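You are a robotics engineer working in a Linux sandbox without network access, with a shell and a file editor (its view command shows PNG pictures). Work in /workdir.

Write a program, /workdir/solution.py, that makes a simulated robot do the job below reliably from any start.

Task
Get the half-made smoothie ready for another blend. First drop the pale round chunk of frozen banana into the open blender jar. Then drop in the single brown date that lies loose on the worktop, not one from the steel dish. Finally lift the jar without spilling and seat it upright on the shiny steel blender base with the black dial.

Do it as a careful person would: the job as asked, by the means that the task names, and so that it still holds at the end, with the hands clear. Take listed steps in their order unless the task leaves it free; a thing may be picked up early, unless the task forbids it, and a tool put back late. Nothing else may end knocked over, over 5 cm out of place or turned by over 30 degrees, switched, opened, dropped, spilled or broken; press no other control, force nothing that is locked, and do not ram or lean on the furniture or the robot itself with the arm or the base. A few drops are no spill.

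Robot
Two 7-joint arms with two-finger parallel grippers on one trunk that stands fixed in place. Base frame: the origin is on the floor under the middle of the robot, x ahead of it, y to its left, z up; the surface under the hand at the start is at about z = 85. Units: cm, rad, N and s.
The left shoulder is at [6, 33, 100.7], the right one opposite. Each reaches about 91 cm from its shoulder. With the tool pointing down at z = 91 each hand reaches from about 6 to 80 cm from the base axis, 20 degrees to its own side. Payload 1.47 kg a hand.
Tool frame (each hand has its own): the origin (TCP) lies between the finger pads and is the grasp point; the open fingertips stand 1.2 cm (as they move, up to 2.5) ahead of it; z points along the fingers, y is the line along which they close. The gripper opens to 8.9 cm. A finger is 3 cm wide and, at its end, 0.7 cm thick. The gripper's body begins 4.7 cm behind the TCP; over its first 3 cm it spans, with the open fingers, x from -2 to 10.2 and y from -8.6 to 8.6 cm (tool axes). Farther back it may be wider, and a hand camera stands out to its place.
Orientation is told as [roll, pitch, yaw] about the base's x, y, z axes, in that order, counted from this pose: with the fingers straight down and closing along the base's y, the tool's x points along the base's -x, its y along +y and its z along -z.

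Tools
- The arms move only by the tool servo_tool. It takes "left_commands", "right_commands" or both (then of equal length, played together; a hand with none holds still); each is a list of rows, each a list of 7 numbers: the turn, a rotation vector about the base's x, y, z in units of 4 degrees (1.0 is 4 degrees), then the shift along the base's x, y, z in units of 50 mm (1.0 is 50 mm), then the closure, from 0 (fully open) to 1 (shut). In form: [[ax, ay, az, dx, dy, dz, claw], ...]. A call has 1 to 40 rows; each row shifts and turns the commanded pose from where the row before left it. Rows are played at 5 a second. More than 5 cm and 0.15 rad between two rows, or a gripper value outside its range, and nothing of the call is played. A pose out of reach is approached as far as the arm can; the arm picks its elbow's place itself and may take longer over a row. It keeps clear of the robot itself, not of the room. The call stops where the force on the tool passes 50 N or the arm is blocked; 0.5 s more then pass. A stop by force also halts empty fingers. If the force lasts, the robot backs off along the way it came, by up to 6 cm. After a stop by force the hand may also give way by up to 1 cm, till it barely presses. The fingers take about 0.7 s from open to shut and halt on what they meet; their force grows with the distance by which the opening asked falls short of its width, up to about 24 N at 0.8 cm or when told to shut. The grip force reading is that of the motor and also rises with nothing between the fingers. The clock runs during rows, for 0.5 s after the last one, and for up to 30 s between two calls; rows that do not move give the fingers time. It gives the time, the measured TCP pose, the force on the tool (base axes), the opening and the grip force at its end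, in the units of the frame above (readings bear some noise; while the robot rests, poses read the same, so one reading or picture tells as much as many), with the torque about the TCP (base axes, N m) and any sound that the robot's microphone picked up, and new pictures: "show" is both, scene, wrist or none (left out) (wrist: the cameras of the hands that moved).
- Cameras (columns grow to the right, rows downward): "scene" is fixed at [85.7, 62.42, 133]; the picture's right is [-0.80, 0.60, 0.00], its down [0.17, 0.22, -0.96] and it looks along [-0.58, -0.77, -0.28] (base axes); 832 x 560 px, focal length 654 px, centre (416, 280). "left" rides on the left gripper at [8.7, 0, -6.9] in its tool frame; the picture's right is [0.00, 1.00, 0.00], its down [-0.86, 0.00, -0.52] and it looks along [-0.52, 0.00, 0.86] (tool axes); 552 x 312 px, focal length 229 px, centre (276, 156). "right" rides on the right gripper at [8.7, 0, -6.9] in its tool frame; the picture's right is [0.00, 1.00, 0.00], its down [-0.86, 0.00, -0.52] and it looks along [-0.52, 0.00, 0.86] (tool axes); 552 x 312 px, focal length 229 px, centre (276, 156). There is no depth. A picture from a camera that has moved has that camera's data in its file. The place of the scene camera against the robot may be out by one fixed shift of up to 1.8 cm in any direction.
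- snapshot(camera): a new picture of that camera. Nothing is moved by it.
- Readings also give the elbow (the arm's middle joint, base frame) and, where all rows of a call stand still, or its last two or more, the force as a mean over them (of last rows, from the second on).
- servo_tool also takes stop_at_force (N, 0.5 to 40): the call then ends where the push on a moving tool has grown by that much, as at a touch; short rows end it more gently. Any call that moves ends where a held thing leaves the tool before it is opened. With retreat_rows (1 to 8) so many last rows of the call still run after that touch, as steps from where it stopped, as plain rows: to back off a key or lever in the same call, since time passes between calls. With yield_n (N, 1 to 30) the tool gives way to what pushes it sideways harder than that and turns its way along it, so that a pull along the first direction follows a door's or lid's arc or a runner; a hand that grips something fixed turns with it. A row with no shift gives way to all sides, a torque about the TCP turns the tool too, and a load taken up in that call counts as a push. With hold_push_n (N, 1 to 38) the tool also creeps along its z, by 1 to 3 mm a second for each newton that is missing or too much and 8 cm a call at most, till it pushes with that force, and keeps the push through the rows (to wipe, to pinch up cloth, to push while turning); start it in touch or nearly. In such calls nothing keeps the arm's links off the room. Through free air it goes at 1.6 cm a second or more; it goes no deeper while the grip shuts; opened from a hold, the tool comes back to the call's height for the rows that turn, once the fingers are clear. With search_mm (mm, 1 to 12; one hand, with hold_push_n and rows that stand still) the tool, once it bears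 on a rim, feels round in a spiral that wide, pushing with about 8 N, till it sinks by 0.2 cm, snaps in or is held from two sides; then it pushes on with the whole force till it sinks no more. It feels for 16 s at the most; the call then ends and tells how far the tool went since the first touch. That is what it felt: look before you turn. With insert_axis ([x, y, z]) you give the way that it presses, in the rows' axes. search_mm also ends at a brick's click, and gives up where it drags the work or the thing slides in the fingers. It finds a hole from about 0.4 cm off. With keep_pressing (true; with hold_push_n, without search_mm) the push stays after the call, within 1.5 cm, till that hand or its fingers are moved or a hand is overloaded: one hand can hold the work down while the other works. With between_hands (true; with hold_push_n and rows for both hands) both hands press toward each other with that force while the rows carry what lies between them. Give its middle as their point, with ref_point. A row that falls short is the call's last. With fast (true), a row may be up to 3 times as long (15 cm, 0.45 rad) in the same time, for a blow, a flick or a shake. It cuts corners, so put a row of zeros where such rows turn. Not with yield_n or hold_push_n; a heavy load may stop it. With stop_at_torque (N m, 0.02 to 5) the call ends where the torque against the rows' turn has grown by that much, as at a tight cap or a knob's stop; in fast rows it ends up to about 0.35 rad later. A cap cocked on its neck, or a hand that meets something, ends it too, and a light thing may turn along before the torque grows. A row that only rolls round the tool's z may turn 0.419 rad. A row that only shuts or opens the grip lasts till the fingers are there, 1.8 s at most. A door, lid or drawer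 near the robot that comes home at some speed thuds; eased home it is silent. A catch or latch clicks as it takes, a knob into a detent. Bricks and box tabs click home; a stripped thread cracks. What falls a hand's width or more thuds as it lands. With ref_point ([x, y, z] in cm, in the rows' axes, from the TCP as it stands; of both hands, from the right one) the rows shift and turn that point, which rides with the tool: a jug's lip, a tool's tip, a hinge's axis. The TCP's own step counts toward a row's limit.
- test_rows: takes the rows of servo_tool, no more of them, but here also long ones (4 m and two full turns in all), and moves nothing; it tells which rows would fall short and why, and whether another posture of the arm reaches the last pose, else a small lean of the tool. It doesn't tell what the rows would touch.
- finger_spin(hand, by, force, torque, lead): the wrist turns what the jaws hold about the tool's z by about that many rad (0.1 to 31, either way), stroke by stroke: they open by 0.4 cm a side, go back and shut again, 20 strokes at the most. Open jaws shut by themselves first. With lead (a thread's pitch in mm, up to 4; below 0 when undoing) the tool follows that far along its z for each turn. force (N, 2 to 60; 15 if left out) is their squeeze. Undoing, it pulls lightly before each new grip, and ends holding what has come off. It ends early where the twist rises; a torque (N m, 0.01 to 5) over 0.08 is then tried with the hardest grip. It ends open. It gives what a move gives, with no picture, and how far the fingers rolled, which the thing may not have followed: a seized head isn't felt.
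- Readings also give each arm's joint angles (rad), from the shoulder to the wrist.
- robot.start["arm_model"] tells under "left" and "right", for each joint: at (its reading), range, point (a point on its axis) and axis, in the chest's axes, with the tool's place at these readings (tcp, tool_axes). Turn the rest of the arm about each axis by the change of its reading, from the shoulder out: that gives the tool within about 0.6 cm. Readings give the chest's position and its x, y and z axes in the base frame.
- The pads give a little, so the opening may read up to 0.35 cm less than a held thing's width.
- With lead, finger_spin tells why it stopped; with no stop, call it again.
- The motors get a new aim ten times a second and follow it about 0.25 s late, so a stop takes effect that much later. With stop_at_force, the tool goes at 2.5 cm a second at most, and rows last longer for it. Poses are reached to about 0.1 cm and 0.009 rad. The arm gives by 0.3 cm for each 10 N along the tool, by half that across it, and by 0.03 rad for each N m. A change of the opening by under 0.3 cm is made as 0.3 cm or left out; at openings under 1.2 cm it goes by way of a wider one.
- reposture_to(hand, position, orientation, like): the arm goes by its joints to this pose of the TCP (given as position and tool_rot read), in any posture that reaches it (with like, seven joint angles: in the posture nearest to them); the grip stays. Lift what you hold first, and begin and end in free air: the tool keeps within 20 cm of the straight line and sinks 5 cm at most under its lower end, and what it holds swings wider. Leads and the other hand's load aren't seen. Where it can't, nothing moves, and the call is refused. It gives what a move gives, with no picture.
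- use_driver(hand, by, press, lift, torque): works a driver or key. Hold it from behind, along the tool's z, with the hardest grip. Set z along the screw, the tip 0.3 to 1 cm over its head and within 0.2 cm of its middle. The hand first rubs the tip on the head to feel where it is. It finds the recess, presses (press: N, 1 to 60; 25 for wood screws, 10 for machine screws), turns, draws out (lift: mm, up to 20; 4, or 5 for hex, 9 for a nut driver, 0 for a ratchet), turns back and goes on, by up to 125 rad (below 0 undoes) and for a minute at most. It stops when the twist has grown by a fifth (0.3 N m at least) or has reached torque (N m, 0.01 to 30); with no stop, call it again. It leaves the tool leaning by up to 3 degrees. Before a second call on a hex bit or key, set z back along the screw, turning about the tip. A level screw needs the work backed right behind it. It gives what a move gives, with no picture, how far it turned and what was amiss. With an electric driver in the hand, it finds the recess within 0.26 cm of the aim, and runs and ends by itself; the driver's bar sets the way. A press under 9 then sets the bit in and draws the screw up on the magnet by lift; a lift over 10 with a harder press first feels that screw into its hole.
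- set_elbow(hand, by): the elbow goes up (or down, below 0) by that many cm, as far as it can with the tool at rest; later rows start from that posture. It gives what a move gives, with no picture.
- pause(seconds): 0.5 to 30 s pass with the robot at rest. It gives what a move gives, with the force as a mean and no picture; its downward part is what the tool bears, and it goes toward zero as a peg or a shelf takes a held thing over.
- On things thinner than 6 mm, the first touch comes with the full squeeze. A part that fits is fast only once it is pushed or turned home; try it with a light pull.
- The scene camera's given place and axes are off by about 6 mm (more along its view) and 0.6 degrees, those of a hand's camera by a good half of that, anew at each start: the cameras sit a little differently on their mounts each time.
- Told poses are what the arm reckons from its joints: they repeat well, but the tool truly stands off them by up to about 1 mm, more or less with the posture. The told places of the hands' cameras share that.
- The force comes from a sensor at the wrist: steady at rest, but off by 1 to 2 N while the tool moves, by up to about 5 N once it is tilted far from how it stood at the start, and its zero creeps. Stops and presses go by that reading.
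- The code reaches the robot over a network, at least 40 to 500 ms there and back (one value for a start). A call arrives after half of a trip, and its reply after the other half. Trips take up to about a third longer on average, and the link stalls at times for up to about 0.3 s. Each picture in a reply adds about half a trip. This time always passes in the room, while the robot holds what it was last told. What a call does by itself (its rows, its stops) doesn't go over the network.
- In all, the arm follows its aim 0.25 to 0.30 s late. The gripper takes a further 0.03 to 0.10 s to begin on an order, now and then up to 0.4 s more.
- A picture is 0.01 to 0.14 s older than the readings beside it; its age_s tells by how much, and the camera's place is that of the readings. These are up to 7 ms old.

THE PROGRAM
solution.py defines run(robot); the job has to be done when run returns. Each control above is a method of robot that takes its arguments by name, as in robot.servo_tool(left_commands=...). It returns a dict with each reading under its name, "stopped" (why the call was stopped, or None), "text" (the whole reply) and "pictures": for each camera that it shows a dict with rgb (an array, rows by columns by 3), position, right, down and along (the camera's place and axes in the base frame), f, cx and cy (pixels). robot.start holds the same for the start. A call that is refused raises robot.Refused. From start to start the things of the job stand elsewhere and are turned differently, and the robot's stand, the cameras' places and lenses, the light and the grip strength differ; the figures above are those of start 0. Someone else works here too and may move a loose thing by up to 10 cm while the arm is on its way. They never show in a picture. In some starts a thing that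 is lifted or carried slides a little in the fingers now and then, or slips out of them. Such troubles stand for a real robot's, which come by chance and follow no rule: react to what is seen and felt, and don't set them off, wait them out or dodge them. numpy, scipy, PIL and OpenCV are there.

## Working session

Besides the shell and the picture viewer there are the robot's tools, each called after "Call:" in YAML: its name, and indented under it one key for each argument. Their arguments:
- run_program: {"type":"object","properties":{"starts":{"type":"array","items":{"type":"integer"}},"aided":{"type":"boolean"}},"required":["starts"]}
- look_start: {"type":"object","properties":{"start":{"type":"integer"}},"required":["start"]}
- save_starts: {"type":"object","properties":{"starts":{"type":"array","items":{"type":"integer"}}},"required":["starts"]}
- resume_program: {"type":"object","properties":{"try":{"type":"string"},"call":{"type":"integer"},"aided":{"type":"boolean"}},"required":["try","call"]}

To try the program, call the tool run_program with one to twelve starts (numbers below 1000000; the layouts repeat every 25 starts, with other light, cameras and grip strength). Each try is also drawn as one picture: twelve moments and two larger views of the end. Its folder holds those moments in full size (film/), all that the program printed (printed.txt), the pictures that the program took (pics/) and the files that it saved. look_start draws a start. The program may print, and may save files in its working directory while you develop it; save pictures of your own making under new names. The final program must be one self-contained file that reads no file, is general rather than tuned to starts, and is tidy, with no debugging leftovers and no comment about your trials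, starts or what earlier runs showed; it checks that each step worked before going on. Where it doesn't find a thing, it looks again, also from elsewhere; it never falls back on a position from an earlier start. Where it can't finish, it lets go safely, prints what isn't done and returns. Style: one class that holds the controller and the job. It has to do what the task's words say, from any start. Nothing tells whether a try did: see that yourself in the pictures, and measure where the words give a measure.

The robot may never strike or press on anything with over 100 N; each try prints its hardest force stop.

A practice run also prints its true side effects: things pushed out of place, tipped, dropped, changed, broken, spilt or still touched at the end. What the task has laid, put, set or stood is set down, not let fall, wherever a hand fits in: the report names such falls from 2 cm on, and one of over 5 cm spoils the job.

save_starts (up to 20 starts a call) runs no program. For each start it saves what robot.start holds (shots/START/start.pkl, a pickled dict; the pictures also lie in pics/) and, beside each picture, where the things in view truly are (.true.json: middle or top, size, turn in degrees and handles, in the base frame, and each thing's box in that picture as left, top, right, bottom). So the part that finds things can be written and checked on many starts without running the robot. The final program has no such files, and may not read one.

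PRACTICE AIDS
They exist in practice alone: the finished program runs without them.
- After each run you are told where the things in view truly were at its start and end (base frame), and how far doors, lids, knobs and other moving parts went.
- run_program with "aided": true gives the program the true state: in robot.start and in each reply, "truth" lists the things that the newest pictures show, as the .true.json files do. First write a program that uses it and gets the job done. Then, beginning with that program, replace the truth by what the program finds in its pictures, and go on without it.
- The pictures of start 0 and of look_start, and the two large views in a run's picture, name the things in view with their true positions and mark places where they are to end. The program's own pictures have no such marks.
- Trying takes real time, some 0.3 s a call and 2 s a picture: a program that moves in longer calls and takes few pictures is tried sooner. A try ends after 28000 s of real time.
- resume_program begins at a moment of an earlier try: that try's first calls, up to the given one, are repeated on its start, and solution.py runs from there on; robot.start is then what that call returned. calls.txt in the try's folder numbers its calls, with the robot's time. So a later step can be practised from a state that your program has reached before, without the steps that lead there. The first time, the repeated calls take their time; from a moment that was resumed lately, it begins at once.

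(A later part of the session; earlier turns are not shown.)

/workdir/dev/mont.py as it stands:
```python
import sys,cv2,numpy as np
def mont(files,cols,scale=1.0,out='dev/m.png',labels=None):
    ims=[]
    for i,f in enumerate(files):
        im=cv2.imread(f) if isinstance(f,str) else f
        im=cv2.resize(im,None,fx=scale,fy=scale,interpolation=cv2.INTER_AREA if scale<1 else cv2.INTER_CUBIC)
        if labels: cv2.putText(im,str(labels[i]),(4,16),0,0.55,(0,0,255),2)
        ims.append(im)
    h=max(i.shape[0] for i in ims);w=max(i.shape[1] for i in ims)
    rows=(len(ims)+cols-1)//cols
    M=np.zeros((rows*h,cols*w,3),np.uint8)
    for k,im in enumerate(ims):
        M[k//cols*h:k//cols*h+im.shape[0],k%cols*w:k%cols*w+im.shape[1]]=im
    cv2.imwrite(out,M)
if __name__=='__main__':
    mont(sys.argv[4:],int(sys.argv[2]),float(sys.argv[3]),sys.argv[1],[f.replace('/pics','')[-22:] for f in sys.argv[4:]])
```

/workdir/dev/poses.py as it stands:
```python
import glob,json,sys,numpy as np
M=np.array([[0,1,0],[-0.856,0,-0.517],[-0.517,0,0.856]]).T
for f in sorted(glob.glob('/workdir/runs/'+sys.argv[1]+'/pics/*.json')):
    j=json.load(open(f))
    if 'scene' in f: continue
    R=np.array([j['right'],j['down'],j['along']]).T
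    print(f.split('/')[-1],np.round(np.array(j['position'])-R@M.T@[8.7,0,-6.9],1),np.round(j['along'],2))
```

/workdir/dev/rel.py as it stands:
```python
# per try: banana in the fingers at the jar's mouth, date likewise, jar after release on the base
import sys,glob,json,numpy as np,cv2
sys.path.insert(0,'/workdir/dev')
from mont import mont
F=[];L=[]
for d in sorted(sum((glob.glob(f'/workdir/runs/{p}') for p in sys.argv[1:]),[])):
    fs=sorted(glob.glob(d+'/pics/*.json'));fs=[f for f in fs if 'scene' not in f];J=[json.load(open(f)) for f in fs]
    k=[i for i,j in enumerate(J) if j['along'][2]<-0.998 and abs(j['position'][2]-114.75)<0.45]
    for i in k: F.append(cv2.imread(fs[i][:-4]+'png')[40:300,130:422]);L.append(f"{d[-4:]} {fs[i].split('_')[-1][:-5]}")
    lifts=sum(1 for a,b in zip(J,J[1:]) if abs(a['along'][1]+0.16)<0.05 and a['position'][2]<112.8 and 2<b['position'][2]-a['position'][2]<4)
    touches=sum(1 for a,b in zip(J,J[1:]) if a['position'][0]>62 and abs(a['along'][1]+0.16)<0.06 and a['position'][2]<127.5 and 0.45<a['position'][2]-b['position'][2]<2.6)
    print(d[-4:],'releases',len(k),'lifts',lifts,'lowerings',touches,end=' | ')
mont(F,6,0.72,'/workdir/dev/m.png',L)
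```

```bash
cd /workdir && sed -n 305,346p solution.py
```

```text
                score = min(lone[peak], 1) * np.exp(-np.sum((misfit / 0.45) ** 4))
                yield score, patch.mean(0), np.degrees(np.arctan2(directions[1, 1], directions[0, 1]))

    def spot_food(self, view, name):
        """A lone warm-coloured patch of the right size: pale for the banana, dark for the date."""
        length, breadth, height = FOOD[name]
        rgb = view['rgb'].copy()
        for foot, circles in ((self.jar, JAR_BODY), (self.seat, BASE_BODY)):
            self.blank(rgb, view, [foot + np.r_[point, z] for radius, z in circles for point in self.ring(radius, 16)])
        places, rgb = self.plan_view(view, rgb, TABLE + height)
        light = rgb[..., :2].mean(-1)
        if name == 'banana':
            cut_face = self.warmth(rgb) / 0.07 * np.interp(light, [-1.1, -0.7], [0, 1])
            frosted_side = self.warmth(rgb) / 0.035 * np.interp(light, [-0.55, -0.15], [0, 1])
            looks = (cut_face,) if self.grasp is None else (cut_face, frosted_side)  # once handled, it may lie anyhow
        else:
            looks = (self.warmth(rgb, 1.0) / 0.25 * np.interp(light, [-0.9, -0.5], [1, 0]),)
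        patches = [patch for likeness in looks for patch in self.lone_patches(places, likeness, length, breadth)]
        return max(patches, key=lambda patch: patch[0], default=(0.0, None, 0.0))

    def spot(self, view, name):
        """Where a thing is, as [x, y, heading], or None."""
        if name in FOOD:
            score, place, heading = self.spot_food(view, name)
        else:
            score, place, heading = self.spot_rim(view) if name == 'jar' else self.spot_collar(view)
        return np.r_[place, heading] if score > 0.5 else None

    # Measuring round things by their edges

    @staticmethod
    def off_edge(view, pixels, outline, foot, axis):
        """By how many pixels points lie outside an outline."""
        local = (pixels - view['centre']) / view['f']
        rays = np.c_[local, np.ones(len(local))] @ view['axes'].T
        facing = UP if outline.level else axis
        gaps = []
        for radius, height in outline.circles:
            centre = foot + height * axis - view['position']
            depth = (centre @ facing) / (rays @ facing)
            gaps.append((np.linalg.norm(rays * depth[:, None] - centre, axis=1) - radius) * view['f'] / depth)
        return outline.merge(gaps, axis=0)
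```

```bash
cd /workdir; python3 dev/slide.py '036_*'; python3 dev/rel.py '036_*'; echo; python3 dev/poses.py 036_start999982 | tail -24; cmp solution.py runs/036_start999982/solution.py && cmp solution.py dev/sol_v4.py && echo same; grep -n "open(\|truth\|pickle\|import " solution.py
```

```text
141423 food off [1.4 1. ] jar off 0.3 slide 0.4 lean 0.6
173224 food off [0.2 0.5] jar off 0.2 slide -0.0 lean 2.0
271825 food off [0.9 0.3] jar off 0.2 slide -0.0 lean 0.2
314151 food off [0.3 0.5] jar off 0.3 slide 0.0 lean 0.5
31421 food off [1.2 0.9] jar off 0.4 slide 0.2 lean 0.8
466927 food off [1.6 0.7] jar off 0.2 slide 0.0 lean 0.6
57722 food off [0.3 0.6] jar off 0.4 slide -0.1 lean 1.1
602203 food off [1.8 0.4] jar off 0.3 slide 0.1 lean 0.7
693129 food off [0.4 0.1] jar off 0.2 slide 0.0 lean 0.3
707105 food off [0.2 0.3] jar off 0.3 slide 1.7 lean 2.0
866031 food off [0.5 0.3] jar off 0.2 slide -0.0 lean 0.5
999982 food off [0.3 0.3] jar off 0.3 slide 0.5 lean 3.7
1423 releases 2 lifts 1 lowerings 1 | 3224 releases 2 lifts 1 lowerings 1 | 1825 releases 2 lifts 1 lowerings 1 | 4151 releases 2 lifts 1 lowerings 1 | 1421 releases 2 lifts 1 lowerings 1 | 6927 releases 2 lifts 1 lowerings 1 | 7722 releases 2 lifts 1 lowerings 1 | 2203 releases 2 lifts 1 lowerings 1 | 3129 releases 2 lifts 1 lowerings 1 | 7105 releases 2 lifts 1 lowerings 1 | 6031 releases 2 lifts 1 lowerings 1 | 9982 releases 2 lifts 2 lowerings 1 | 
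053_right.json [ 38.8   3.6 113. ] [-0.  0. -1.]
055_right.json [ 34.8 -34.3 119.9] [ 0.08  0.01 -1.  ]
056_left.json [ 65.   11.9 114.2] [-0. -0. -1.]
058_left.json [ 33.4  13.3 112. ] [-0.02 -0.15 -0.99]
059_left.json [ 36.4  12.6 106.4] [-0.02 -0.15 -0.99]
061_left.json [ 39.8  11.2 100.9] [-0.02 -0.15 -0.99]
062_left.json [ 39.7  11.3 100.9] [-0.02 -0.16 -0.99]
063_left.json [ 39.7  11.2 103.8] [-0.02 -0.14 -0.99]
065_left.json [ 39.7  11.3 103.5] [-0.02 -0.16 -0.99]
067_left.json [ 34.7  12.6 112.2] [-0.02 -0.16 -0.99]
068_left.json [ 37.1   8.6 113.9] [-0.    0.01 -1.  ]
070_left.json [ 65.1  11.9 114.3] [-0.  0. -1.]
071_left.json [ 33.1  13.6 112.2] [-0.02 -0.16 -0.99]
072_left.json [ 36.4  13.1 106.6] [-0.02 -0.15 -0.99]
074_left.json [ 39.7  11.8 101. ] [-0.02 -0.15 -0.99]
075_left.json [ 39.7  11.8 101. ] [-0.02 -0.16 -0.99]
076_left.json [ 39.6  11.9 104. ] [-0.02 -0.15 -0.99]
077_left.json [ 39.5  12.8 119.1] [-0.01 -0.2  -0.98]
079_left.json [ 68.4  18.3 118.5] [-0.02 -0.21 -0.98]
080_left.json [ 68.6  18.5 116. ] [-0.03 -0.2  -0.98]
081_left.json [ 68.5  18.4 116. ] [-0.04 -0.21 -0.98]
083_left.json [ 68.4  18.5 113.9] [-0.04 -0.22 -0.98]
085_left.json [ 63.6  20.3 122.6] [-0.04 -0.21 -0.98]
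086_left.json [ 35.   34.  119.8] [ 0.09  0.   -1.  ]
same
6:import itertools
7:from collections import namedtuple
9:import cv2
10:import numpy as np
11:from scipy import ndimage
12:from scipy.optimize import least_squares
13:from scipy.spatial.transform import Rotation
```

View /workdir/dev/m.png

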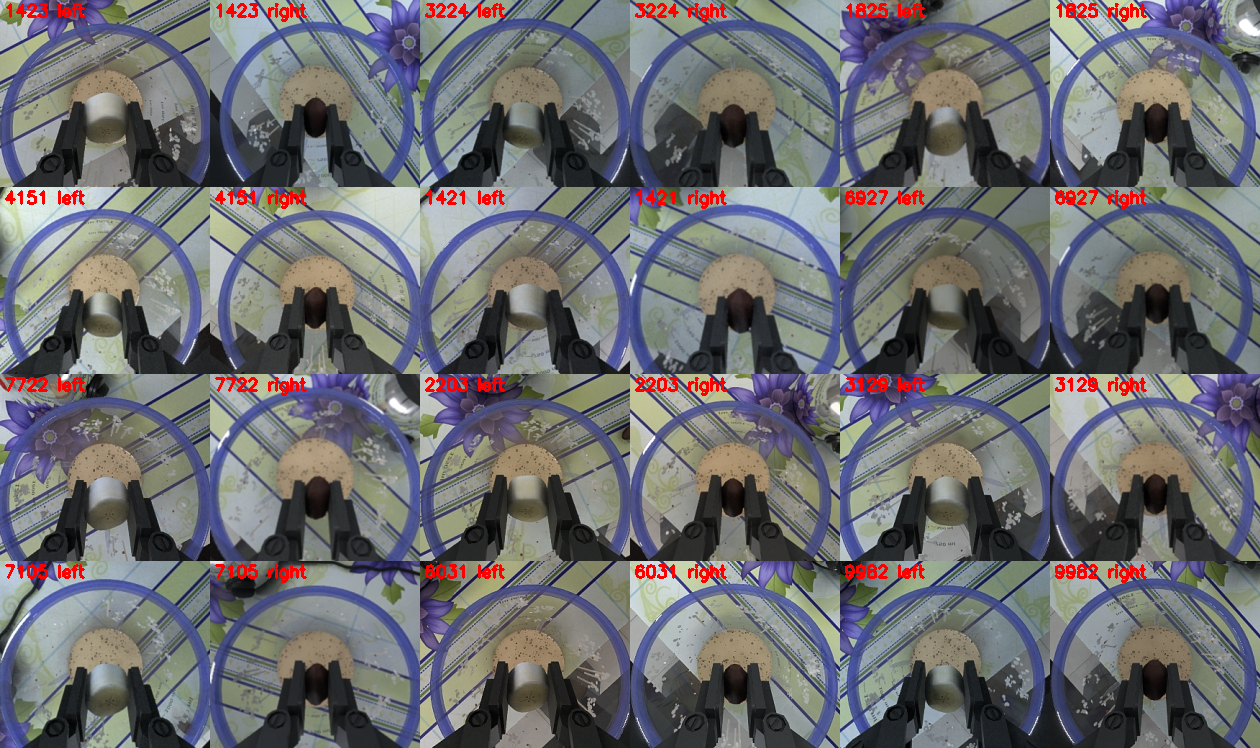

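View /workdir/runs/036_start999982/film.png

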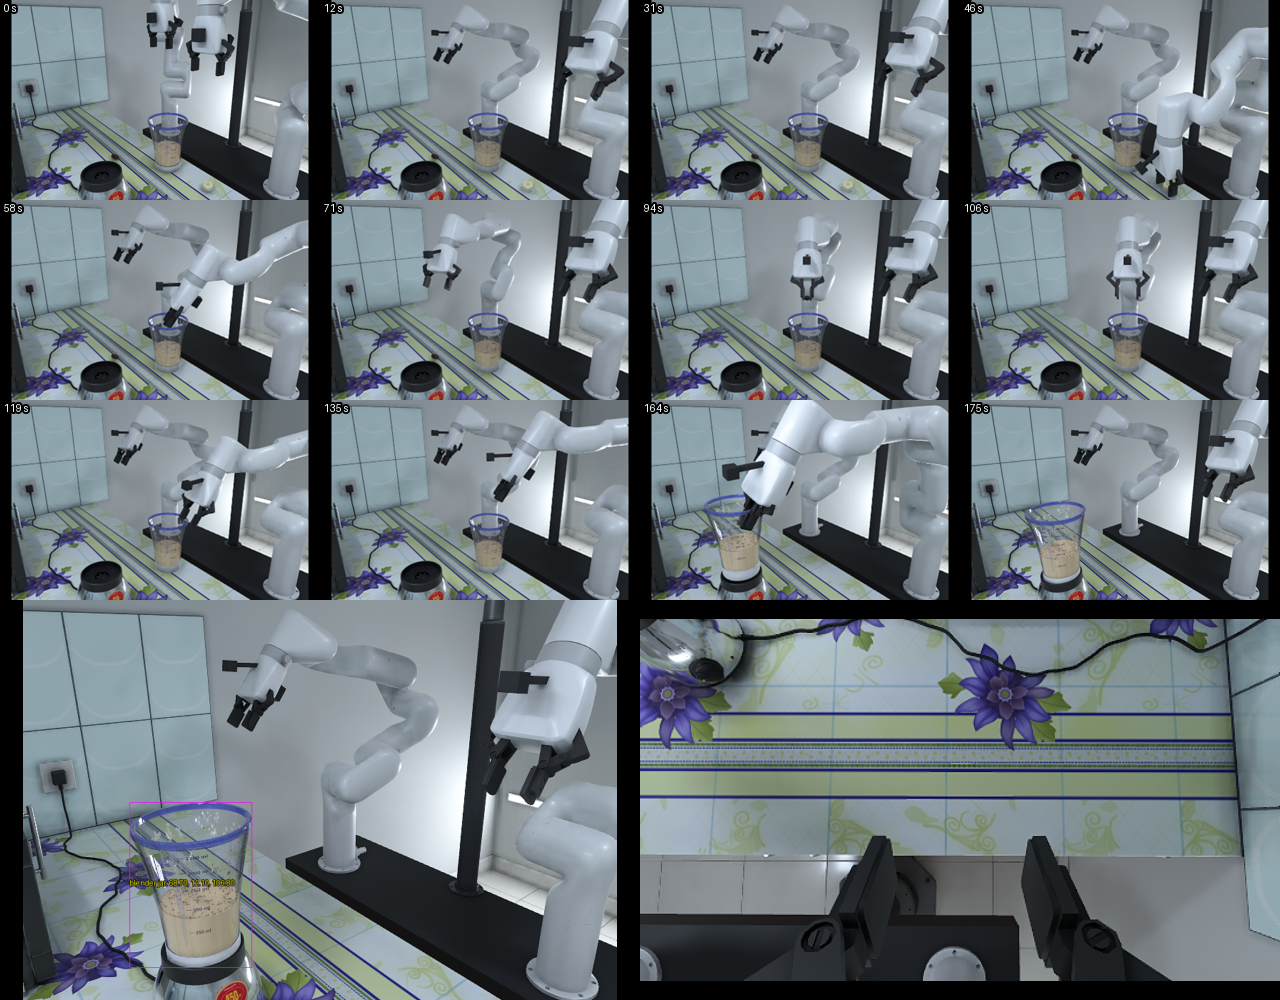

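```bash
cd /workdir; grep -l "slipped\|Not done" runs/03[3-6]_*/printed.txt; grep -L "^Done" runs/03[3-6]_*/printed.txt; ls -d runs/03[3-6]_* | wc -l
```

```text
48
```

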